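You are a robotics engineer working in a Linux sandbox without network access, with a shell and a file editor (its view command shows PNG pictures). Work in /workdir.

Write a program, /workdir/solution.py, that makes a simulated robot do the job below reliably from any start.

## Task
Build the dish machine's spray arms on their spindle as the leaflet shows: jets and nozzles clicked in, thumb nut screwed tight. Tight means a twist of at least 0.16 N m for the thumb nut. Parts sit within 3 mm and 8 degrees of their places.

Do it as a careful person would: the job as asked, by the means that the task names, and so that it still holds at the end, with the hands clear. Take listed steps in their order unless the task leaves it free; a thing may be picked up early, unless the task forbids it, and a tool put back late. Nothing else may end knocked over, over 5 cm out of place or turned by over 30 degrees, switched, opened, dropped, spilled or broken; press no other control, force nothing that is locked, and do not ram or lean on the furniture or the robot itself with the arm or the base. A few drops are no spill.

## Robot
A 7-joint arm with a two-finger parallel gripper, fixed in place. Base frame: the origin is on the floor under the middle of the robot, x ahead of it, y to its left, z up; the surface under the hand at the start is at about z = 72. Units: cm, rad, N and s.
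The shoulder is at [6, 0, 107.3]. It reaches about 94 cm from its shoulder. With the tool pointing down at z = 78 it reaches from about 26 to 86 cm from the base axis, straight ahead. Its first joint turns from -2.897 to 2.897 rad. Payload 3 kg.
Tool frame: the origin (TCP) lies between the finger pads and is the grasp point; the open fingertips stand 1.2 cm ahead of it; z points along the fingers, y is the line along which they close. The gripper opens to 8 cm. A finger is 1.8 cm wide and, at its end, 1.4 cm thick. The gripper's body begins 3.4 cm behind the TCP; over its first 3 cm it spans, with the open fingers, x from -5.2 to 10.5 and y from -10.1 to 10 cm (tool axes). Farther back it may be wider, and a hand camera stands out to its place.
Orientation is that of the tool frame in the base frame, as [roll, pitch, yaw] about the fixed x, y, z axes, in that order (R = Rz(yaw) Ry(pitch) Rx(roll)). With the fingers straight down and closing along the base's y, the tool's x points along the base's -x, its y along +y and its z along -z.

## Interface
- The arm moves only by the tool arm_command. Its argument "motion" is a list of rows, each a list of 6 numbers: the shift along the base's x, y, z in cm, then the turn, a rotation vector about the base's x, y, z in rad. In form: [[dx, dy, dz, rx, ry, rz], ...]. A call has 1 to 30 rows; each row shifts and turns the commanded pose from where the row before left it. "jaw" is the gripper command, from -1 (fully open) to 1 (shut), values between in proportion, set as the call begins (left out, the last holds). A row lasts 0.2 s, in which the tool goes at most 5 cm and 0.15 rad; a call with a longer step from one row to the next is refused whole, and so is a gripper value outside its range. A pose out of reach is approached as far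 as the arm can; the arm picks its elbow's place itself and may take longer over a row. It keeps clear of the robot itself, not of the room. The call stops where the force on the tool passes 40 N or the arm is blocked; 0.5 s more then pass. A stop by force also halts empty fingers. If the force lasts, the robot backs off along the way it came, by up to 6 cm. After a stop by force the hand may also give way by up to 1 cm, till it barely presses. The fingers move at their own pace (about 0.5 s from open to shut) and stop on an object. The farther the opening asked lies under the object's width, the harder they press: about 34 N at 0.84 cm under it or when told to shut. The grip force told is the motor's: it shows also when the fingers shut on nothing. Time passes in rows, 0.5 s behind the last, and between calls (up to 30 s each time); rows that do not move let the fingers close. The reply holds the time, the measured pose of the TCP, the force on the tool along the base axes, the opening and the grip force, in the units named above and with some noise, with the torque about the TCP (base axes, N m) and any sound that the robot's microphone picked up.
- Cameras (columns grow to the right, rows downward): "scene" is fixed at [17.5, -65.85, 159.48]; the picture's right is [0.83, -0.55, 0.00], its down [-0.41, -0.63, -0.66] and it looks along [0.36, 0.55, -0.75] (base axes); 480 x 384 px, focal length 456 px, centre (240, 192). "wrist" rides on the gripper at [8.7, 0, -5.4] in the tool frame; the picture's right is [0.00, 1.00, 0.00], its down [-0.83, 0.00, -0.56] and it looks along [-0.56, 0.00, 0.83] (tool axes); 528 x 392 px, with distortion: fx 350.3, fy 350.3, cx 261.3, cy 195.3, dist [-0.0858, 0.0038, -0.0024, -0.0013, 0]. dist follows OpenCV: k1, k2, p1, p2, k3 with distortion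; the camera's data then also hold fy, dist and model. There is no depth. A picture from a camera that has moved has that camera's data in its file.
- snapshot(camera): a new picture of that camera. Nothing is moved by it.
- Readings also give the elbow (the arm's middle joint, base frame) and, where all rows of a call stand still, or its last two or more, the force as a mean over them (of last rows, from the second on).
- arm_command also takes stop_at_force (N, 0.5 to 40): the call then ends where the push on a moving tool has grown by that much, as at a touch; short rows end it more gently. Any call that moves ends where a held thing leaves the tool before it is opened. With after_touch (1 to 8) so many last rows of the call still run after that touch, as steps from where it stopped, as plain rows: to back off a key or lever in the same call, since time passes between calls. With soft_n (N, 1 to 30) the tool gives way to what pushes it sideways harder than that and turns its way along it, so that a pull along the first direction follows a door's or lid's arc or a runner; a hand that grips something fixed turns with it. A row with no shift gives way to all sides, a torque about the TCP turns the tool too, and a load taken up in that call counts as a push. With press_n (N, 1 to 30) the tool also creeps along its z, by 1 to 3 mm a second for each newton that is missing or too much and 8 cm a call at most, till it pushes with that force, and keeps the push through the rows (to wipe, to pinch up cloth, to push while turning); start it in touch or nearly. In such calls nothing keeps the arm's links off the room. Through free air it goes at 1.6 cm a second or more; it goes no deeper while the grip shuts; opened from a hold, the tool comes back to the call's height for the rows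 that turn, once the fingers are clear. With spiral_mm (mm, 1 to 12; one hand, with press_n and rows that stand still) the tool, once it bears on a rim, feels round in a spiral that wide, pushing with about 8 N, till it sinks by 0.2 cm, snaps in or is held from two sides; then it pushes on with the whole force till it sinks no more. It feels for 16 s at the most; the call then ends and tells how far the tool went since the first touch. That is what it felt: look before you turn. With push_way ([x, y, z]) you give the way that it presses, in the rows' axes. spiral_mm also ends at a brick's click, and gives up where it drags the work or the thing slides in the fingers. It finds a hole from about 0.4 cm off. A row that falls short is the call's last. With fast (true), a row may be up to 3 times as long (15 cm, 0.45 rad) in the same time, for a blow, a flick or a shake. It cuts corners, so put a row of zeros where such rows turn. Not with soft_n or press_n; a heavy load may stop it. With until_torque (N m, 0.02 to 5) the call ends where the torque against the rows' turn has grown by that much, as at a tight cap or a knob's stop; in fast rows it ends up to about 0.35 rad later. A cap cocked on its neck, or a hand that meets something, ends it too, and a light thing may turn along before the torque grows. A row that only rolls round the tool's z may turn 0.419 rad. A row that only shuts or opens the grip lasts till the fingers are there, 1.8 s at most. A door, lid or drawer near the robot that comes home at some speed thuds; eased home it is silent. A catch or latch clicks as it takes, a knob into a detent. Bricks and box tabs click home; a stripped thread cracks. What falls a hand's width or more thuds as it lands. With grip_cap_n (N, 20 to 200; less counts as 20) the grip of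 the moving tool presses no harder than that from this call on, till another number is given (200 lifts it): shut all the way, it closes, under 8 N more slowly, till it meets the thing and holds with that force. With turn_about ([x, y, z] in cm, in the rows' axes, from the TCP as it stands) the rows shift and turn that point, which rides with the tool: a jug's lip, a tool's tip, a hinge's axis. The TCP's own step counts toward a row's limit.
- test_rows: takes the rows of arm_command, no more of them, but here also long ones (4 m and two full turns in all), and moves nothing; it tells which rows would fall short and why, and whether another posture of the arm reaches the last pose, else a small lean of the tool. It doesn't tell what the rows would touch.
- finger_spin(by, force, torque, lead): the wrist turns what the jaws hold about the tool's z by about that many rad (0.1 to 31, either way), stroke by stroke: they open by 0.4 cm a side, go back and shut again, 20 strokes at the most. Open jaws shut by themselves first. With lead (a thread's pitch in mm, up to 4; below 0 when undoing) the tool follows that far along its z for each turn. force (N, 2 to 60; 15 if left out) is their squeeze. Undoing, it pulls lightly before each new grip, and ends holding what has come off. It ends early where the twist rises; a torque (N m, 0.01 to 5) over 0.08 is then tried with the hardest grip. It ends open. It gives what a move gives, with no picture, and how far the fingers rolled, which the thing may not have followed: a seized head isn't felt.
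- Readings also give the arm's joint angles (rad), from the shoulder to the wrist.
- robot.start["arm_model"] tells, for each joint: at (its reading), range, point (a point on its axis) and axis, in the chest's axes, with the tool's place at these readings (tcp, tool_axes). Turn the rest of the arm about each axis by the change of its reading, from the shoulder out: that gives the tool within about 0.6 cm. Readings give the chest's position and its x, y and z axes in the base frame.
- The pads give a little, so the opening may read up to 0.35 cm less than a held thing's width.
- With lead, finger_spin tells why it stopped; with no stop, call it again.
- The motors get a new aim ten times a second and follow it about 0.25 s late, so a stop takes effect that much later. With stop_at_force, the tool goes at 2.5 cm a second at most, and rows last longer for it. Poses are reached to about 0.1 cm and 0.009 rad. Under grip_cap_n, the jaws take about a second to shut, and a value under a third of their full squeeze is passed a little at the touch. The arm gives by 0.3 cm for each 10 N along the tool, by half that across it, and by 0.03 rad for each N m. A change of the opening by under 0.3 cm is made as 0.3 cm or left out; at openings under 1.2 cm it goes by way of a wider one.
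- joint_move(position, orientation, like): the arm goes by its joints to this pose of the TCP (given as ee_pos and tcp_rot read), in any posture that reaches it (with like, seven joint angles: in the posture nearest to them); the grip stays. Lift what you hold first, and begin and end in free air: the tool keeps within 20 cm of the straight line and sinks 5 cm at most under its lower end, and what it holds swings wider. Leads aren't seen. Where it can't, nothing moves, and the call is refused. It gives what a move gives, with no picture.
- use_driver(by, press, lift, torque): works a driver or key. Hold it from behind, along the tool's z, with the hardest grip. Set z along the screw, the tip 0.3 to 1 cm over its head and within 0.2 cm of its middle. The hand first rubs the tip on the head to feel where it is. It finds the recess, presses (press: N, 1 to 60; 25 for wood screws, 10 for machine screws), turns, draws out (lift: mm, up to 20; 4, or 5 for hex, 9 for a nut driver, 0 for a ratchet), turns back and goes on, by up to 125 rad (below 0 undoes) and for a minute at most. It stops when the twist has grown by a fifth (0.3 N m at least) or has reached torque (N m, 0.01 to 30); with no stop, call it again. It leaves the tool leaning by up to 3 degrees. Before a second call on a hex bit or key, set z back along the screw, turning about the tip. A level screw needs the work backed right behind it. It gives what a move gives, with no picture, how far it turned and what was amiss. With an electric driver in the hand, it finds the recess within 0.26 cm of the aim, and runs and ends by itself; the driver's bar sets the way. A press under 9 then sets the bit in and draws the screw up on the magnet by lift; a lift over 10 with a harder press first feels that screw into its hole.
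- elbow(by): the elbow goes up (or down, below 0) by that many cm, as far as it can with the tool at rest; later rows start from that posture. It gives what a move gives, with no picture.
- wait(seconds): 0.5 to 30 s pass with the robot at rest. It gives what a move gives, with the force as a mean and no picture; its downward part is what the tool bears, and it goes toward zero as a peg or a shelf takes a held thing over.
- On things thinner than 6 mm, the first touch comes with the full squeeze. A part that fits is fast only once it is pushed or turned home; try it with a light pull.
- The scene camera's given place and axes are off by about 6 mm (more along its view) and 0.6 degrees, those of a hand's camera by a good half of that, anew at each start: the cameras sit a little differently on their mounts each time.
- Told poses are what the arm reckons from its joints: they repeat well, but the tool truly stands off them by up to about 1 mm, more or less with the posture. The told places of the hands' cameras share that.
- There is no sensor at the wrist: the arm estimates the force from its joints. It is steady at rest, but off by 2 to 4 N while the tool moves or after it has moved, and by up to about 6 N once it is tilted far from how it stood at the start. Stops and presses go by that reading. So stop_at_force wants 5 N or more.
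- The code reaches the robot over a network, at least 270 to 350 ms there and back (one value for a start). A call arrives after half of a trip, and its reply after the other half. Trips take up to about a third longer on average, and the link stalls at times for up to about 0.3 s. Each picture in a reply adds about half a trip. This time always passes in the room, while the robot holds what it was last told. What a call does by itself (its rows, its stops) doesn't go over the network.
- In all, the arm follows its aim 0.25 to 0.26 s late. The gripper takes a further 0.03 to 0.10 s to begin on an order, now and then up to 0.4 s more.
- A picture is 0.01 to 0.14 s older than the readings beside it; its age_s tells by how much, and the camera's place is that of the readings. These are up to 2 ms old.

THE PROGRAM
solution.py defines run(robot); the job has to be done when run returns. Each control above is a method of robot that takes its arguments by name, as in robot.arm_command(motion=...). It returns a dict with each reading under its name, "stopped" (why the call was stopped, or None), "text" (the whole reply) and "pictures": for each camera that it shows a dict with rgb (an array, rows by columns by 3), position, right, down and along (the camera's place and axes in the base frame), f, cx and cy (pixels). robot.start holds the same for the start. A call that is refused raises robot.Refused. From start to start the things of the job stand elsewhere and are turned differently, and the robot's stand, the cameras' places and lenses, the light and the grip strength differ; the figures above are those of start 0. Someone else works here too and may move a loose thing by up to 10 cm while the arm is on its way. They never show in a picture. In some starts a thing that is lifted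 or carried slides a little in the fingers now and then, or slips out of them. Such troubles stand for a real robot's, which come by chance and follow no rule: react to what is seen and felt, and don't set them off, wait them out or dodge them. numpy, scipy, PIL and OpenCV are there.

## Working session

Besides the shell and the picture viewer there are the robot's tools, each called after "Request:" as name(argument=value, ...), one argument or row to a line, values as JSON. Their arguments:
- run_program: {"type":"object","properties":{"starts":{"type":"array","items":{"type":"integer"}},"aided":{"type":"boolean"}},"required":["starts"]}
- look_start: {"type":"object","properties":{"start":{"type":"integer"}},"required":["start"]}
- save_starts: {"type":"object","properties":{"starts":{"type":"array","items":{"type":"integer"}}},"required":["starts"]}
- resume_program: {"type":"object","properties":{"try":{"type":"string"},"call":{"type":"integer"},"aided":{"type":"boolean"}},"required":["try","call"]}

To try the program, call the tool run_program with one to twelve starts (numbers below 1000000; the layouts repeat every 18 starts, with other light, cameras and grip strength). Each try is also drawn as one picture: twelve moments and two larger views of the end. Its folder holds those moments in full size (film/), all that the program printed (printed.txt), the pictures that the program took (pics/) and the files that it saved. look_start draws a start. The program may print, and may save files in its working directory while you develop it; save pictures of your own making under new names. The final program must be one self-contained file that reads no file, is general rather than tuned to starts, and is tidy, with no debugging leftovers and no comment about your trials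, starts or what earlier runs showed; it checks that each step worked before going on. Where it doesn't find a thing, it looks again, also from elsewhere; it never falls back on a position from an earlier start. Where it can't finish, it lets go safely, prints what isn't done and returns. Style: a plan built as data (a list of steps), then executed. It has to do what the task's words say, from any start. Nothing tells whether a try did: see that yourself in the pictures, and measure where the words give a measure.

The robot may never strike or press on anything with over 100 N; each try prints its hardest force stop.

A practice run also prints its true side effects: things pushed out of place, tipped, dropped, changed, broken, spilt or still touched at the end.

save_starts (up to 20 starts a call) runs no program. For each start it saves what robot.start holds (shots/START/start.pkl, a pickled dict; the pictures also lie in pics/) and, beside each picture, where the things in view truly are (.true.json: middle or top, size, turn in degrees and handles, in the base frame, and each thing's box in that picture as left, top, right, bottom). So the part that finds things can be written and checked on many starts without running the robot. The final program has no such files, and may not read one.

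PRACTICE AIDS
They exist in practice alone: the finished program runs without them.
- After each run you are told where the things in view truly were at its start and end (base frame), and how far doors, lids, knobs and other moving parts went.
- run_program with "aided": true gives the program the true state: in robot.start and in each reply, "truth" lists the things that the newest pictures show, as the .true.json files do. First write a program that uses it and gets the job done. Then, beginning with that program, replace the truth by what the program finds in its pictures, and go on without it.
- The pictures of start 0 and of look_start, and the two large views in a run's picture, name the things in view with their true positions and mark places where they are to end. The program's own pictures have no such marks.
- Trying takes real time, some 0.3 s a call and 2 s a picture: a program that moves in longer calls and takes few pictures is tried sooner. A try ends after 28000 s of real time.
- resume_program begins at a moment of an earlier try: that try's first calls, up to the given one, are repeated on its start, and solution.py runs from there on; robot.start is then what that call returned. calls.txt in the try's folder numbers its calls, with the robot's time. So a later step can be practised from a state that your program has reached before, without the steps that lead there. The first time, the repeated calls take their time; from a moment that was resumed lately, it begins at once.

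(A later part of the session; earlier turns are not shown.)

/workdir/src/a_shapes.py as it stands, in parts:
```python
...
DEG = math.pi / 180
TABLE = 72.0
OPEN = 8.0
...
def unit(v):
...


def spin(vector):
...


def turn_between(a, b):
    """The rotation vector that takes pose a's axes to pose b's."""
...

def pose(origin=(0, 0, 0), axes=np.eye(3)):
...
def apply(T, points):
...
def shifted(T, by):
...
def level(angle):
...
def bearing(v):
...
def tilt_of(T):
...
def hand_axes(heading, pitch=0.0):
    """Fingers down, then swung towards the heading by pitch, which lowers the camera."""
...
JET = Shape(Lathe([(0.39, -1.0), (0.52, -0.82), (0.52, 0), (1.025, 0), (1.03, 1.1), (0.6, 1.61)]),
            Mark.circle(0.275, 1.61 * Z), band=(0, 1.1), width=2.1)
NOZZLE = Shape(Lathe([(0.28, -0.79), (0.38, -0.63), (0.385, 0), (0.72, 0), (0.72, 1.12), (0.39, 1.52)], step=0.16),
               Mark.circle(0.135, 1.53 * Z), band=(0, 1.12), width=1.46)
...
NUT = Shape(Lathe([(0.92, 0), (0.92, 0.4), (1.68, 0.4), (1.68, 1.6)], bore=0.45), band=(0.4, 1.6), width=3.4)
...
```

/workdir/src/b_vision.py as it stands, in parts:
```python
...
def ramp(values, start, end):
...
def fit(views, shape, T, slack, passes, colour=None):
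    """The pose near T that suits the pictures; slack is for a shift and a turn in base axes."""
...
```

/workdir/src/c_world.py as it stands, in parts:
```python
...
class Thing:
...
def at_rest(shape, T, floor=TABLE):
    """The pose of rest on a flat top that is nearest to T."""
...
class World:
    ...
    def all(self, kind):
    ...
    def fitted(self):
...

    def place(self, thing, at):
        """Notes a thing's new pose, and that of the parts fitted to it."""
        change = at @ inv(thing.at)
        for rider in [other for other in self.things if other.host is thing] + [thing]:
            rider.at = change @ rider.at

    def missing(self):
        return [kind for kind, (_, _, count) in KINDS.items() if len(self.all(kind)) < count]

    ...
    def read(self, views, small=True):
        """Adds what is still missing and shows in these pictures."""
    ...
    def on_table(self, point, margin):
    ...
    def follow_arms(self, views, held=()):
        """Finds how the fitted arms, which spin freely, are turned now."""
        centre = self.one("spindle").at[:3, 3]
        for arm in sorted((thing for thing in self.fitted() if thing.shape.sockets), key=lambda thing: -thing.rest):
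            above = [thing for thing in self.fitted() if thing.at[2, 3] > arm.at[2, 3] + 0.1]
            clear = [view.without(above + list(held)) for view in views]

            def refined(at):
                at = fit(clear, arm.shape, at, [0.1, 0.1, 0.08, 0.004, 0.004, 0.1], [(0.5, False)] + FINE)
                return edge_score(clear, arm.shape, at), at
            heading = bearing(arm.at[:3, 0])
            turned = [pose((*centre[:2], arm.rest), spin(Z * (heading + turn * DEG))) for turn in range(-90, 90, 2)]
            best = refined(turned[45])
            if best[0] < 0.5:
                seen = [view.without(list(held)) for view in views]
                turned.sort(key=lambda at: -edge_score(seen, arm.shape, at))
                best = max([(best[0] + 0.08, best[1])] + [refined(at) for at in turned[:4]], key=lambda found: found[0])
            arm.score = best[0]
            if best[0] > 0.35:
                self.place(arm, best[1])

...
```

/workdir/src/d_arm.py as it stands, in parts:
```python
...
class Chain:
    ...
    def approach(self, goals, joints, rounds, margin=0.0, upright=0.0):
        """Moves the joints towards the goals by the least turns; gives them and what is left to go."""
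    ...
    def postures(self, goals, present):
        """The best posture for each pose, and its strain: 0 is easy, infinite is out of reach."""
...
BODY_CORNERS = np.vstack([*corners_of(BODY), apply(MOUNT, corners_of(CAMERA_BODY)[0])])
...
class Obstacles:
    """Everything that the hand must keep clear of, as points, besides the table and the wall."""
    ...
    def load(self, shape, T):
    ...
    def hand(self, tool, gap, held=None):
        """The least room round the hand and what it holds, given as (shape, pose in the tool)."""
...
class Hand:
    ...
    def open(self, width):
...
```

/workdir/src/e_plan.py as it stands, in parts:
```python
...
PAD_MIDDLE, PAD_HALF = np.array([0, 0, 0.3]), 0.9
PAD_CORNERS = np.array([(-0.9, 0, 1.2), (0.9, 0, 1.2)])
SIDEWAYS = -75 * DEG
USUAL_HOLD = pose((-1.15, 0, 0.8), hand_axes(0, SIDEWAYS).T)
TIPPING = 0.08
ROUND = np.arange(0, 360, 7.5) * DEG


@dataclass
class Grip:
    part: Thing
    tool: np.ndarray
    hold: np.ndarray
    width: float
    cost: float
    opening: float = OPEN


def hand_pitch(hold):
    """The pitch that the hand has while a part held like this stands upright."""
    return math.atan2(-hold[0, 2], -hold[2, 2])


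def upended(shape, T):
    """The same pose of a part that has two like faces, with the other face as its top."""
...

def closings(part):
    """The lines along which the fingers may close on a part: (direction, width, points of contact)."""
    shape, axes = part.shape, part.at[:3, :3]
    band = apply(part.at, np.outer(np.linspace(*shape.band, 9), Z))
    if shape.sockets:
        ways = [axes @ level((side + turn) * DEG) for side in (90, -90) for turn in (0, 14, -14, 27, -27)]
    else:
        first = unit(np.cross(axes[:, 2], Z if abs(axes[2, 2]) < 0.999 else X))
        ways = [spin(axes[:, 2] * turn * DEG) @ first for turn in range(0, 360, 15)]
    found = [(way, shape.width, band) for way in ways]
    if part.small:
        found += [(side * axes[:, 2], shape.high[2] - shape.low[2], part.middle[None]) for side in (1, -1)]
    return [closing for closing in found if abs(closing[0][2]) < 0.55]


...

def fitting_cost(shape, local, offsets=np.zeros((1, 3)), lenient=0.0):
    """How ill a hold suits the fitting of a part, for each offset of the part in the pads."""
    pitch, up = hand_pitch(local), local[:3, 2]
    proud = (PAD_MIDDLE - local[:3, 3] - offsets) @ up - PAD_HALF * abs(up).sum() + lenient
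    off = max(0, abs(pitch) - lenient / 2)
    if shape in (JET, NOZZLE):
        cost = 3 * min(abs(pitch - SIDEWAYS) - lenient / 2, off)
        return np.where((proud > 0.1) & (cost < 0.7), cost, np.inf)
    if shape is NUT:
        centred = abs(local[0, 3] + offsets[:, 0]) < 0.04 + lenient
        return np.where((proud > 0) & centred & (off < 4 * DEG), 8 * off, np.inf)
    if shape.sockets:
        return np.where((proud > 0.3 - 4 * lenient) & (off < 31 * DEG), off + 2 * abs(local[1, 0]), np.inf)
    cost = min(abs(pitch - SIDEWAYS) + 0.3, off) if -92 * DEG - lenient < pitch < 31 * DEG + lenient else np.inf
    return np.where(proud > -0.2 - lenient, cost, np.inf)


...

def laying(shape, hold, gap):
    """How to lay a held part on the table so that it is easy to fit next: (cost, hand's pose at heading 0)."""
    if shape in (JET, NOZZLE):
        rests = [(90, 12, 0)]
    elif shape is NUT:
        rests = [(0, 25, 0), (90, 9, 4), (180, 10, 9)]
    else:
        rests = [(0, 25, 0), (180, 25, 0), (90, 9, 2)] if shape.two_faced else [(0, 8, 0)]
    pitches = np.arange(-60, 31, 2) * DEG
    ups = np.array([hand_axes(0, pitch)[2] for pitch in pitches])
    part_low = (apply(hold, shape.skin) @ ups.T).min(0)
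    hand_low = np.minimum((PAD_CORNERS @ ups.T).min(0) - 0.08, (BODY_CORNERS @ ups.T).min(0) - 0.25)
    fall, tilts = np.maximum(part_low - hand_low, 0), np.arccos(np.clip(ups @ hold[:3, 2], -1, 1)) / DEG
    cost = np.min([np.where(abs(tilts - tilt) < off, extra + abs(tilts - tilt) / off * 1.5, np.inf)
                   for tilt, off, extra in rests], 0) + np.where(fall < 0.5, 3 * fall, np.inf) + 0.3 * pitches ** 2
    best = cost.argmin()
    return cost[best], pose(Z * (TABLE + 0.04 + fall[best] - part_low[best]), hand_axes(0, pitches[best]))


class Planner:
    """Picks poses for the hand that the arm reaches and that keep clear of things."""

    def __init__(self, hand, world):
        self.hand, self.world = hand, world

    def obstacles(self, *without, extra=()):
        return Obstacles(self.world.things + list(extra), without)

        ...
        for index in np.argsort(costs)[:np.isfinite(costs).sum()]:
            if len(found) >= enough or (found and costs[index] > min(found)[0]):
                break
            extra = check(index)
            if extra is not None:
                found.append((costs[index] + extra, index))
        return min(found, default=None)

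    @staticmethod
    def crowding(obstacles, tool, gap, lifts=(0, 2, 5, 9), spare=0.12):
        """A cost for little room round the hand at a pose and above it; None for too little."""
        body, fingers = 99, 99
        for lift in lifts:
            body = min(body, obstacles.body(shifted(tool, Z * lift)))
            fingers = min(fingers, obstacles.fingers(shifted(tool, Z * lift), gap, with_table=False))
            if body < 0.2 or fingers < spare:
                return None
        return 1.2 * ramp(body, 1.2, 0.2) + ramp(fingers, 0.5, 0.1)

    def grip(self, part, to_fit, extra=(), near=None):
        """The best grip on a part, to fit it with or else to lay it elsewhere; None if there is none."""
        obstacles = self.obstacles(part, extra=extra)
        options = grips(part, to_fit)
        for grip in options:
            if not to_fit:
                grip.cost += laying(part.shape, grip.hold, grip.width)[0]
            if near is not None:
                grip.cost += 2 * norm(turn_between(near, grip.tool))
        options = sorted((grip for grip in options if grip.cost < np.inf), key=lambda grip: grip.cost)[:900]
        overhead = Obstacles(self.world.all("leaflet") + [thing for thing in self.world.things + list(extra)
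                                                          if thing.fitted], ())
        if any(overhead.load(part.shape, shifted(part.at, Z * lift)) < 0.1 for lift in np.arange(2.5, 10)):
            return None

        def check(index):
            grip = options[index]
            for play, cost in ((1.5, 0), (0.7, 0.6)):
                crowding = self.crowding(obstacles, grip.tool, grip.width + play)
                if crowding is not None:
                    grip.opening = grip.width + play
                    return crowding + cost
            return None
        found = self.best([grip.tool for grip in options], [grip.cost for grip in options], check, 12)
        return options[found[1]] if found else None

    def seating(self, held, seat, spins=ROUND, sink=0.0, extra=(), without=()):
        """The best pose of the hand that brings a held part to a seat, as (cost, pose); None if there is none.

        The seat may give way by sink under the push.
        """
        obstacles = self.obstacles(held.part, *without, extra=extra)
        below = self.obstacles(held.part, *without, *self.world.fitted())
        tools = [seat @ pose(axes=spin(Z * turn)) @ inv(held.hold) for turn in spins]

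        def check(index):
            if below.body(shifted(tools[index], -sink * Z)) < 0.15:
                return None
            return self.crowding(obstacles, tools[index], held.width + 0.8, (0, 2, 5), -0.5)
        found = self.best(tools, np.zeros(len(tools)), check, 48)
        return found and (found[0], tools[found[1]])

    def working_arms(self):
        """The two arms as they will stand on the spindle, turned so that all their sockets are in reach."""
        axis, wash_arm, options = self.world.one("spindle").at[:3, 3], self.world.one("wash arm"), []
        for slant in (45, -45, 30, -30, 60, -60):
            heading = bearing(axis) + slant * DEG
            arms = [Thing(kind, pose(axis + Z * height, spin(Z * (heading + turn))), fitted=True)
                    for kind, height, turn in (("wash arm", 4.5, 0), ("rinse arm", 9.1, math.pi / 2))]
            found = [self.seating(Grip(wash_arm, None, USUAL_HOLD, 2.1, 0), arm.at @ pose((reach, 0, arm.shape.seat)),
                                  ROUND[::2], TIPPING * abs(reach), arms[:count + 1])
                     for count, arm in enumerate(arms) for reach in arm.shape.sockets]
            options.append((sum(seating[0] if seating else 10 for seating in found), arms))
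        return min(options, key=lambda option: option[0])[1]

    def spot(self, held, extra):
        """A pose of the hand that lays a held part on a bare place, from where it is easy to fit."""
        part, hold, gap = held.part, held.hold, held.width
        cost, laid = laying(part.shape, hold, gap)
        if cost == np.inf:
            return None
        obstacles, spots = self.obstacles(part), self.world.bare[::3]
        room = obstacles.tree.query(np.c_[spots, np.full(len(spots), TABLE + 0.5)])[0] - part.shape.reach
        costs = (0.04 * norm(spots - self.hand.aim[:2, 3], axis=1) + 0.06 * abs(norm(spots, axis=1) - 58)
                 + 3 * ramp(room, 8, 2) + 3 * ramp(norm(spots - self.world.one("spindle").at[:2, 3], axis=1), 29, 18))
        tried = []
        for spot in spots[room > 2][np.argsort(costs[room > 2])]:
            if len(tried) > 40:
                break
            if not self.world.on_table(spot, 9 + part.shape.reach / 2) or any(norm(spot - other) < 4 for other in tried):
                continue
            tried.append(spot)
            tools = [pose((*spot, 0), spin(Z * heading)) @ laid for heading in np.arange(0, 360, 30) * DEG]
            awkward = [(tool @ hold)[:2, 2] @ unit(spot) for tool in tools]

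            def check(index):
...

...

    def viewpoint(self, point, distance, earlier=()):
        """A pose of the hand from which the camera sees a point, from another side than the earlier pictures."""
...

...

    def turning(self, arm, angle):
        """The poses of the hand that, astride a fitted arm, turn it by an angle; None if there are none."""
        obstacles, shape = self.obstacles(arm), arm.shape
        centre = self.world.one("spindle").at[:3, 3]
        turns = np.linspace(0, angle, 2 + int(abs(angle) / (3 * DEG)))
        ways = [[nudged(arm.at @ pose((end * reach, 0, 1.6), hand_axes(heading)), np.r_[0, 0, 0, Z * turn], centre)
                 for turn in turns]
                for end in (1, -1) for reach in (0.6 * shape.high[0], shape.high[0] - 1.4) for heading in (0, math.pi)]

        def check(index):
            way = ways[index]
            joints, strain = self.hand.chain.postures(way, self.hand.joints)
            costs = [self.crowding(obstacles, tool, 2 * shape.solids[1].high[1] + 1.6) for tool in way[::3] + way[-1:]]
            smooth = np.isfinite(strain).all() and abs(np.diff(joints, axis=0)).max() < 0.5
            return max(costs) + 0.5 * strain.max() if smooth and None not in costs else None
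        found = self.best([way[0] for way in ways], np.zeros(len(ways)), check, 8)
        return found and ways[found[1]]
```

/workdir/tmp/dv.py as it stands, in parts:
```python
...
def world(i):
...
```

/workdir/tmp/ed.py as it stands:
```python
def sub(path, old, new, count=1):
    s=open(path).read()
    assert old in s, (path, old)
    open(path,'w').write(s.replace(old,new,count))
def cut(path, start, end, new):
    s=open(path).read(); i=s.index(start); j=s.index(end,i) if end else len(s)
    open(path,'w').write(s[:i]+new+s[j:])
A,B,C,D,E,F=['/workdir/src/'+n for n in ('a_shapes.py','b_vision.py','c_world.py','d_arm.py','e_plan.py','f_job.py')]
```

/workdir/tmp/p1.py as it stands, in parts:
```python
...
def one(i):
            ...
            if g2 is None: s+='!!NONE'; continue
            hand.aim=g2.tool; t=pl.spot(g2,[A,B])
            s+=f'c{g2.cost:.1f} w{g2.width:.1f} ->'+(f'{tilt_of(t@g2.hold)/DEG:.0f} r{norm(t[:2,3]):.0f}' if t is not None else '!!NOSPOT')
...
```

View /workdir/tmp/a.png

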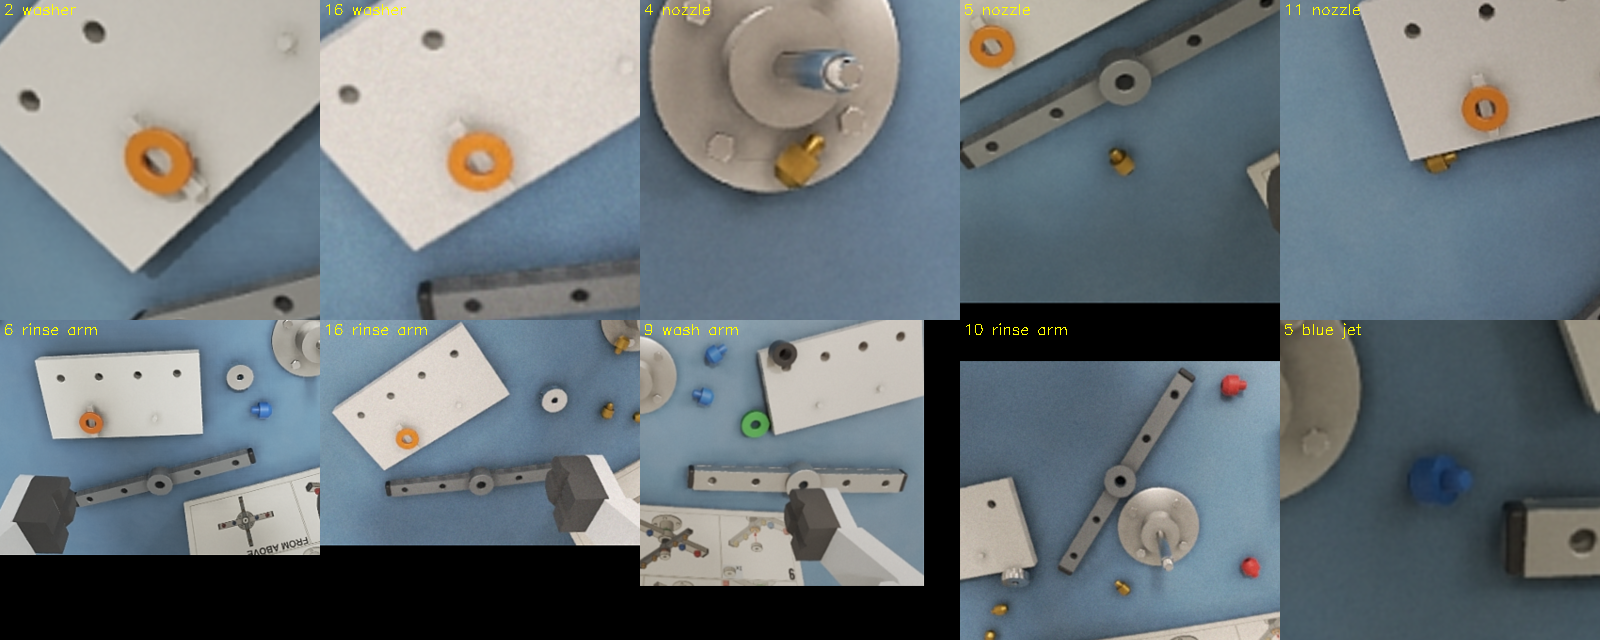

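```bash
cd /workdir && export OMP_NUM_THREADS=1 OPENBLAS_NUM_THREADS=1 && cp -r src /workdir/tmp/src_v1 && python - <<'E'
exec(open('tmp/ed.py').read())
# ---------------- planning
cut(E,"SIDEWAYS = ","def hand_pitch",'''SIDEWAYS = -75 * DEG
USUAL_HOLD = pose((-1.15, 0, 0.8), hand_axes(0, SIDEWAYS).T)
ROUND = np.arange(0, 360, 7.5) * DEG
TIPPING = 4 * DEG


@dataclass
class Grip:
    """A part between the pads: the hand's pose that takes it, and the part's pose in the tool."""
    part: Thing
    tool: np.ndarray
    hold: np.ndarray
    width: float
    cost: float = 0.0
    opening: float = OPEN


''')
cut(E,"def closings(","def fitting_cost",'''def closings(part, to_fit):
    """The lines along which the fingers may close on a part: (direction, width, points of contact, floor, cost).

    The square ones come first. The others hold less well and only serve to move the part.
    """
    shape, axes = part.shape, part.at[:3, :3]
    band = apply(part.at, np.outer(np.linspace(*shape.band, 9), Z))
    if shape.sockets:
        ways = [axes @ level((side + turn) * DEG) for side in (90, -90) for turn in (0, 14, -14, 27, -27)]
    else:
        first = unit(np.cross(axes[:, 2], Z if abs(axes[2, 2]) < 0.999 else X))
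        ways = [spin(axes[:, 2] * turn * DEG) @ first for turn in range(0, 360, 15)]
    found = [(way, shape.width, band, TABLE + 0.1, 0) for way in ways if abs(way[2]) < 0.55]
    if to_fit:
        return found
    if shape.sockets:
        crown = apply(part.at, np.outer(np.linspace(shape.seat + 0.35, shape.high[2], 3), Z))
        return found + [(axes @ level((end + turn) * DEG), shape.width, crown, part.at[2, 3] + shape.seat + 0.02, 2)
                        for end in (0, 180) for turn in (0, 20, -20, 40, -40)]
    skin = apply(part.at, shape.skin)
    for way in (level(bearing(axes[:, 2]) + turn * DEG) for turn in range(0, 360, 15)):
        spread, slant = skin @ way, abs(way @ axes[:, 2])
        ends = [skin[abs(spread - end) < 0.05].mean(0) for end in (spread.min(), spread.max())]
        if slant > 0.2:
            found.append((way, np.ptp(spread), np.mean(ends, 0)[None], TABLE + 0.1, 1.5 if slant > 0.99 else 4))
    return found


def grips(part, to_fit):
    """The grips on a part that the table allows; with to_fit, only those it can be fitted with."""
    shape, found = part.shape, []
    offsets = np.stack(np.meshgrid(np.arange(-14, 15) * 0.07, [0], np.arange(3, 22) * 0.06), -1).reshape(-1, 3)
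    for (way, width, contacts, floor, extra), pitch in itertools.product(closings(part, to_fit),
                                                                         np.arange(-45, 41, 5) * DEG):
        ahead = spin(-way * pitch) @ unit(way * way[2] - Z)
        axes, middle = np.c_[np.cross(way, ahead), way, ahead], contacts.mean(0)
        at = upended(shape, part.at) if shape.two_faced and (axes.T @ part.at[:3, 2]) @ (1, 0, -1) < 0 else part.at
        inset = PAD_HALF - abs(offsets[:, None] + (contacts - middle) @ axes - PAD_MIDDLE).max(-1)
        bite = ramp(inset, 0, 0.5).mean(1)
        height = middle[2] - offsets @ axes[2]
        lowest = height + (PAD_CORNERS @ axes[2]).min() - (width / 2 + 2.0) * abs(way[2])
        cost = np.where((bite > 0.2) & (lowest > floor), 2.5 * (1 - bite), np.inf)
        cost += extra + 0.3 * abs(offsets[:, 0]) + 3 * abs(way[2]) + 0.5 * pitch ** 2
        if to_fit:
            cost += fitting_cost(shape, pose(axes=axes.T) @ shifted(at, -middle), offsets)
        while np.isfinite(cost).any():
            best = cost.argmin()
            tool = pose(middle - axes @ offsets[best], axes)
            found.append(Grip(part, tool, inv(tool) @ at, width, cost[best]))
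            cost[height < height[best] + 0.2] = np.inf
    return found


''')
sub(E,"return np.where(proud > -0.2 - lenient, cost, np.inf)","return np.where(proud > -0.08 - lenient, cost, np.inf)")
cut(E,"def laying(","class Planner",'''def hovering(tool, up=1.9):
    """The hand's pose drawn back from a socket so far that the camera sees the socket over the fingers."""
    return shifted(tool, up * Z - (2.4 + 1.2 * up) * unit(tool[:3, 2] * (1, 1, 0)))


def mouth(arm, reach):
    """The pose of a socket's mouth, leaning as it does when the push tips the arm on the spindle."""
    return arm.at @ pose((reach, 0, arm.shape.seat), spin(Y * math.copysign(TIPPING, reach)))


def laying(shape, hold):
    """How to lay a held part on the table so that it is easy to fit next: (cost, hand's pose at heading 0)."""
    if shape in (JET, NOZZLE):
        rests = [(90, 12, 0)]
    elif shape is NUT:
        rests = [(0, 25, 0), (90, 9, 4), (180, 10, 9)]
    else:
        rests = [(0, 25, 0), (180, 25, 0), (90, 9, 2)] if shape.two_faced else [(0, 8, 0)]
    pitches = np.arange(-60, 41, 2) * DEG
    ups = np.c_[-np.sin(pitches), 0 * pitches, -np.cos(pitches)]
    part_low = (apply(hold, shape.skin) @ ups.T).min(0)
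    hand_low = np.minimum((PAD_CORNERS @ ups.T).min(0) - 0.08, (BODY_CORNERS @ ups.T).min(0) - 0.25)
    fall, tilts = np.maximum(part_low - hand_low, 0), np.arccos(np.clip(ups @ hold[:3, 2], -1, 1)) / DEG
    cost = np.min([np.where(abs(tilts - tilt) < off, extra + abs(tilts - tilt) / off * 1.5, 14 + abs(tilts - tilt) / 30)
                   for tilt, off, extra in rests], 0) + 3 * fall + 10 * (fall > 0.5) + 0.3 * pitches ** 2
    best = cost.argmin()
    return cost[best], pose(Z * (TABLE + 0.04 + fall[best] - part_low[best]), hand_axes(0, pitches[best]))


''')
cut(E,"    @staticmethod\n    def crowding","    def viewpoint",'''    @staticmethod
    def crowding(obstacles, tool, gap, lifts=(0, 2, 5, 10), spare=0.12):
        """A cost for little room round the hand at a pose and above it; None for too little."""
        body, fingers = 99, 99
        for lift in lifts:
            body = min(body, obstacles.body(shifted(tool, Z * lift)))
            fingers = min(fingers, obstacles.fingers(shifted(tool, Z * lift), gap, with_table=False))
            if body < 0.2 or fingers < spare:
                return None
        return 1.2 * ramp(body, 1.2, 0.2) + ramp(fingers, 0.5, 0.1)

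    def grip(self, part, to_fit, extra=(), without=(), near=None):
        """The best grip on a part, to fit it with or else to lay it elsewhere; None if there is none."""
        obstacles, itself = self.obstacles(part, *without, extra=extra), self.obstacles(*without)
        overhead = Obstacles([thing for thing in self.world.things + list(extra)
                              if thing.fitted or thing.kind == "leaflet"], without)
        if any(overhead.load(part.shape, shifted(part.at, Z * lift)) < 0.1 for lift in np.arange(2.5, 12)):
            return None
        options = grips(part, to_fit)
        for grip in options:
            grip.cost += 0 if to_fit else laying(part.shape, grip.hold)[0]
            grip.cost += 0 if near is None else 2 * norm(turn_between(near, grip.tool))
        options.sort(key=lambda grip: grip.cost)

        def check(grip):
            for play, cost in ((1.5, 0), (0.7, 0.6)):
                crowding = self.crowding(obstacles, grip.tool, grip.width + play)
                if crowding is not None and itself.body(grip.tool) > 0.2:
                    grip.opening = grip.width + play
                    return crowding + cost
            return None
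        for first in range(0, len(options), 600):
            some = options[first:first + 600]
            found = self.best([grip.tool for grip in some], [grip.cost for grip in some],
                              lambda index: check(some[index]), 12)
            if found:
                return some[found[1]]
        return None

    def threading(self, held, seat, spins=ROUND):
        """The best pose of the hand that holds a part at a seat on the spindle; None if there is none."""
        obstacles = self.obstacles(held.part)
        tools = [seat @ pose(axes=spin(Z * turn)) @ inv(held.hold) for turn in spins]

        def check(index):
            if obstacles.load(held.part.shape, shifted(tools[index] @ held.hold, 1.5 * Z)) < 0:
                return None
            return self.crowding(obstacles, tools[index], held.width + 0.8, (0, 2, 5), -0.5)
        found = self.best(tools, np.zeros(len(tools)), check, 48)
        return found and tools[found[1]]

    def plugging(self, held, arm, reach, extra=(), spins=ROUND):
        """The best pose of the hand that holds a part in a socket, as (cost, pose); None if there is none."""
        obstacles = self.obstacles(held.part, extra=extra)
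        below = self.obstacles(held.part, arm, *self.world.riders(arm), extra=[ghost for ghost in extra if ghost is not arm])
        tools = [mouth(arm, reach) @ pose(axes=spin(Z * turn)) @ inv(held.hold) for turn in spins]

        def check(index):
            tool, gap = tools[index], held.width + 0.8
            sunk = shifted(tool, -Z * TIPPING * abs(reach))
            if below.body(sunk) < 0.15 or below.fingers(sunk, gap) < 0.1:
                return None
            if obstacles.hand(hovering(tool), gap, (NOZZLE, held.hold)) < 0.25:
                return None
            return self.crowding(obstacles, shifted(tool, 0.3 * Z), gap, (0, 2, 5), -0.3)
        found = self.best(tools, np.zeros(len(tools)), check, 48)
        return found and (found[0], tools[found[1]])

    def reaches(self, arm, reach, extra=()):
        """What it costs to fill a socket with a part that is held as usual."""
        found = self.plugging(Grip(None, None, USUAL_HOLD, JET.width), arm, reach, extra, ROUND[::2])
        return found[0] if found else np.inf

    def working_arms(self):
        """The two arms as they will stand on the spindle, turned so that all their sockets are in reach."""
        axis, options = self.world.one("spindle").at[:3, 3], []
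        for slant in (45, -45, 30, -30, 60, -60):
            heading = bearing(axis) + slant * DEG
            arms = [Thing(kind, pose(axis + Z * height, spin(Z * (heading + turn))), fitted=True)
                    for kind, height, turn in (("wash arm", 4.5, 0), ("rinse arm", 9.1, math.pi / 2))]
            options.append((sum(min(10, self.reaches(arm, reach, arms[:count + 1]))
                                for count, arm in enumerate(arms) for reach in arm.shape.sockets), arms))
        return min(options, key=lambda option: option[0])[1]

    def spot(self, held, extra, choosy=True):
        """A pose of the hand that lays a held part on a bare place; if choosy, one from where it is easy to fit."""
        part, shape, hold = held.part, held.part.shape, held.hold
        laid, obstacles, spots = laying(shape, hold)[1], self.obstacles(part), self.world.bare[::3]
        room = obstacles.tree.query(np.c_[spots, np.full(len(spots), TABLE + 0.5)])[0] - min(shape.reach, 4)
        out = norm(spots, axis=1)
        costs = (0.04 * norm(spots - self.hand.aim[:2, 3], axis=1) + 0.06 * abs(out - 58) + 2 * ramp(out, 48, 38)
                 + 3 * ramp(room, 8, 2) + 3 * ramp(norm(spots - self.world.one("spindle").at[:2, 3], axis=1), 29, 18))
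        tried = []
        for spot in spots[room > 2][np.argsort(costs[room > 2])]:
            if len(tried) > 50:
                break
            if not self.world.on_table(spot, 9) or any(norm(spot - other) < 4 for other in tried):
                continue
            tried.append(spot)
            tools = [pose((*spot, 0), spin(Z * heading)) @ laid for heading in np.arange(0, 360, 30) * DEG]

            def check(index):
                tool = tools[index]
                later = at_rest(shape, tool @ hold)
                ends = apply(later, np.array([shape.low, shape.high]))
                if (obstacles.tree.query(apply(later, shape.skin[::2]))[0].min() < (2 if part.small else 3.5)
                        or not all(self.world.on_table(end, 4) for end in ends)):
                    return None
                crowding = self.crowding(obstacles, tool, held.width + 1.2, (0, 4))
                return None if crowding is None or (choosy and not self._can_go_on(part, later, extra)) else crowding
            found = self.best(tools, [(tool @ hold)[:2, 2] @ unit(spot) for tool in tools], check, 1)
            if found:
                return tools[found[1]]
        return None

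    def _can_go_on(self, part, later, extra):
        with self.world.supposing([(part, later)]):
            return self.grip(part, part.shape is not NUT or tilt_of(later) < 0.1, extra) is not None

''')
cut(E,"    def turning(",None,'''    def turning(self, arm, angle):
        """The poses of the hand that, astride a fitted arm, turn it by an angle; None if there are none."""
        obstacles, shape = self.obstacles(arm, *self.world.riders(arm)), arm.shape
        turns = np.linspace(0, angle, 2 + int(abs(angle) / (3 * DEG)))
        spots = (np.mean(np.abs(shape.sockets)), shape.high[0] - 1.4)
        ways = [[arm.at @ pose(axes=spin(Z * turn)) @ pose((end * reach, 0, 1.6), hand_axes(heading, pitch * DEG))
                 for turn in turns]
                for pitch in (0, -20, 20) for end in (1, -1) for reach in spots for heading in (0, math.pi)]

        def check(index):
            way = ways[index]
            if self.obstacles().body(way[0]) < 0.3:
                return None
            costs = [self.crowding(obstacles, tool, shape.bar + 1.6) for tool in way[::3] + way[-1:]]
            if None in costs:
                return None
            joints, strain = self.hand.chain.postures(way[:1], self.hand.joints)
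            for tool in way:
                joints, error = self.hand.chain.approach(tool[None], joints, 6, margin=0.08)
                if error[0] > 0.005 or joints[0, 3] < 0.6:
                    return None
            return max(costs)
        found = self.best([way[0] for way in ways], np.arange(len(ways)) // 8 * 0.3, check, 6)
        return found and ways[found[1]]
''')
# ---------------- world
cut(C,"    def place(","    def missing",'''    def arms(self):
        return [thing for thing in self.fitted() if thing.shape.sockets]

    def riders(self, arm):
        return [thing for thing in self.things if thing.host is arm]

    def place(self, thing, at):
        """Notes a thing's new pose, and that of the parts fitted to it."""
        change = at @ inv(thing.at)
        for rider in self.riders(thing) + [thing]:
            rider.at = change @ rider.at

    @contextlib.contextmanager
    def supposing(self, moves):
        """For a while, takes things to be at other poses."""
        before = [(thing, thing.at) for thing in self.things]
        try:
            for thing, at in moves:
                self.place(thing, at)
            yield
        finally:
            for thing, at in before:
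                thing.at = at

''')
sub(C,"for arm in sorted((thing for thing in self.fitted() if thing.shape.sockets), key=lambda thing: -thing.rest):","for arm in sorted(self.arms(), key=lambda thing: -thing.rest):")
E
sed -i 's/pl.spot(g2,\[A,B\])/pl.spot(g2,ex)/' tmp/p1.py; time python tmp/p1.py 4 5 6 9 10 11 16 0
```

```text
4: r=62 slant -45 | (wash arm c1.3 o0.7) | red jet r=77 d=15 t=89 c0.2 w2.1 ->90 r58 | nozzle r=56 d=22 t=90 c1.5 w2.3 ->90 r50 | nozzle r=51 d=14 t=90 c0.3 w1.5 ->89 r59 | nozzle r=66 d=4 t=90 c6.0 w2.3 ->90 r53 t=30
5: r=68 slant -30 | blue jet r=72 d=9 t=133 c0.7 w2.1 ->90 r58 | blue jet r=79 d=11 t=91 c0.2 w2.1 ->90 r58 | nozzle r=82 d=15 t=87 c0.4 w1.5 ->91 r58 | nozzle r=74 d=9 t=91 c1.7 w2.3 ->91 r58 | nozzle r=91 d=33 t=92 c5.4 w2.1 ->90 r58 | (spacer c1.4 o0.7) t=17
6: r=72 slant 45 | rinse arm r=91 d=28 t=0 c3.4 w3.6 ->0 r58 | red jet r=86 d=17 t=90 c0.5 w2.1 ->91 r59 | red jet r=78 d=10 t=88 c1.7 w2.6 ->88 r59 | blue jet r=80 d=11 t=90 c0.2 w2.1 ->90 r57 | nozzle r=61 d=20 t=90 c0.2 w1.5 ->90 r57 | nut r=75 d=10 t=1 c0.4 w3.4 ->0 r59 t=20
9: r=72 slant 45 | wash arm r=88 d=27 t=0 c1.6 w4.8 ->0 r58 | blue jet r=69 d=10 t=90 c0.2 w2.1 ->90 r57 | blue jet r=74 d=9 t=90 c0.3 w2.1 ->90 r58 | nozzle r=72 d=13 t=88 c1.8 w2.3 ->88 r53 | nozzle r=82 d=30 t=82 c1.8 w1.5 ->90 r58 t=18
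10: r=72 slant -30 | rinse arm r=66 d=7 t=0 c1.4 w3.6 ->0 r57 | red jet r=57 d=18 t=89 c0.2 w2.1 ->90 r54 | blue jet r=81 d=21 t=89 c1.6 w2.6 ->89 r54 | nozzle r=91 d=28 t=86 c1.4 w1.5 ->89 r59 | nozzle r=80 d=9 t=78 c0.3 w1.5 ->90 r59 | nozzle r=86 d=24 t=87 c2.4 w2.3 ->87 r59 | nut r=80 d=19 t=47 c1.1 w3.4 ->12 r59 t=23
11: r=77 slant 45 | red jet r=90 d=16 t=86 c2.1 w2.7 ->87 r56 | nozzle r=74 d=11 t=91 c0.3 w1.5 ->91 r57 | nozzle r=71 d=10 t=89 c0.3 w1.5 ->90 r56 | nozzle r=80 d=34 t=90 c5.0 w2.4 ->90 r59 t=15
16: r=73 slant -30 | rinse arm r=93 d=31 t=0 c3.6 w3.6 ->0 r58 | red jet r=63 d=11 t=89 c0.2 w2.1 ->90 r52 | red jet r=78 d=10 t=90 c0.2 w2.1 ->90 r53 | blue jet r=86 d=13 t=89 c0.3 w2.1 ->90 r58 | washer r=85 d=33 t=2 c2.3 w3.0 ->!!NOSPOT | nozzle r=76 d=5 t=91 c1.8 w1.5 ->91 r56 | nozzle r=85 d=14 t=91 c0.5 w1.5 ->90 r58 | nozzle r=88 d=15 t=89 c2.3 w2.3 ->89 r58 t=143
0: r=67 slant -30 | rinse arm r=84 d=26 t=0 c1.1 w3.6 ->0 r58 | red jet r=59 d=9 t=89 c0.2 w2.1 ->90 r57 | blue jet r=52 d=15 t=90 c0.3 w2.1 ->91 r57 | nozzle r=58 d=24 t=91 c0.3 w1.5 ->90 r57 | nozzle r=83 d=17 t=92 c0.4 w1.5 ->91 r59 | nozzle r=84 d=42 t=92 c2.5 w2.3 ->92 r59 | spacer r=72 d=9 t=88 c2.1 w2.8 ->13 r59 | nut r=92 d=32 t=178 c6.8 w3.4 ->97 r59 t=19
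real	3m24.436s
user	4m33.010s
sys	0m0.432s
```

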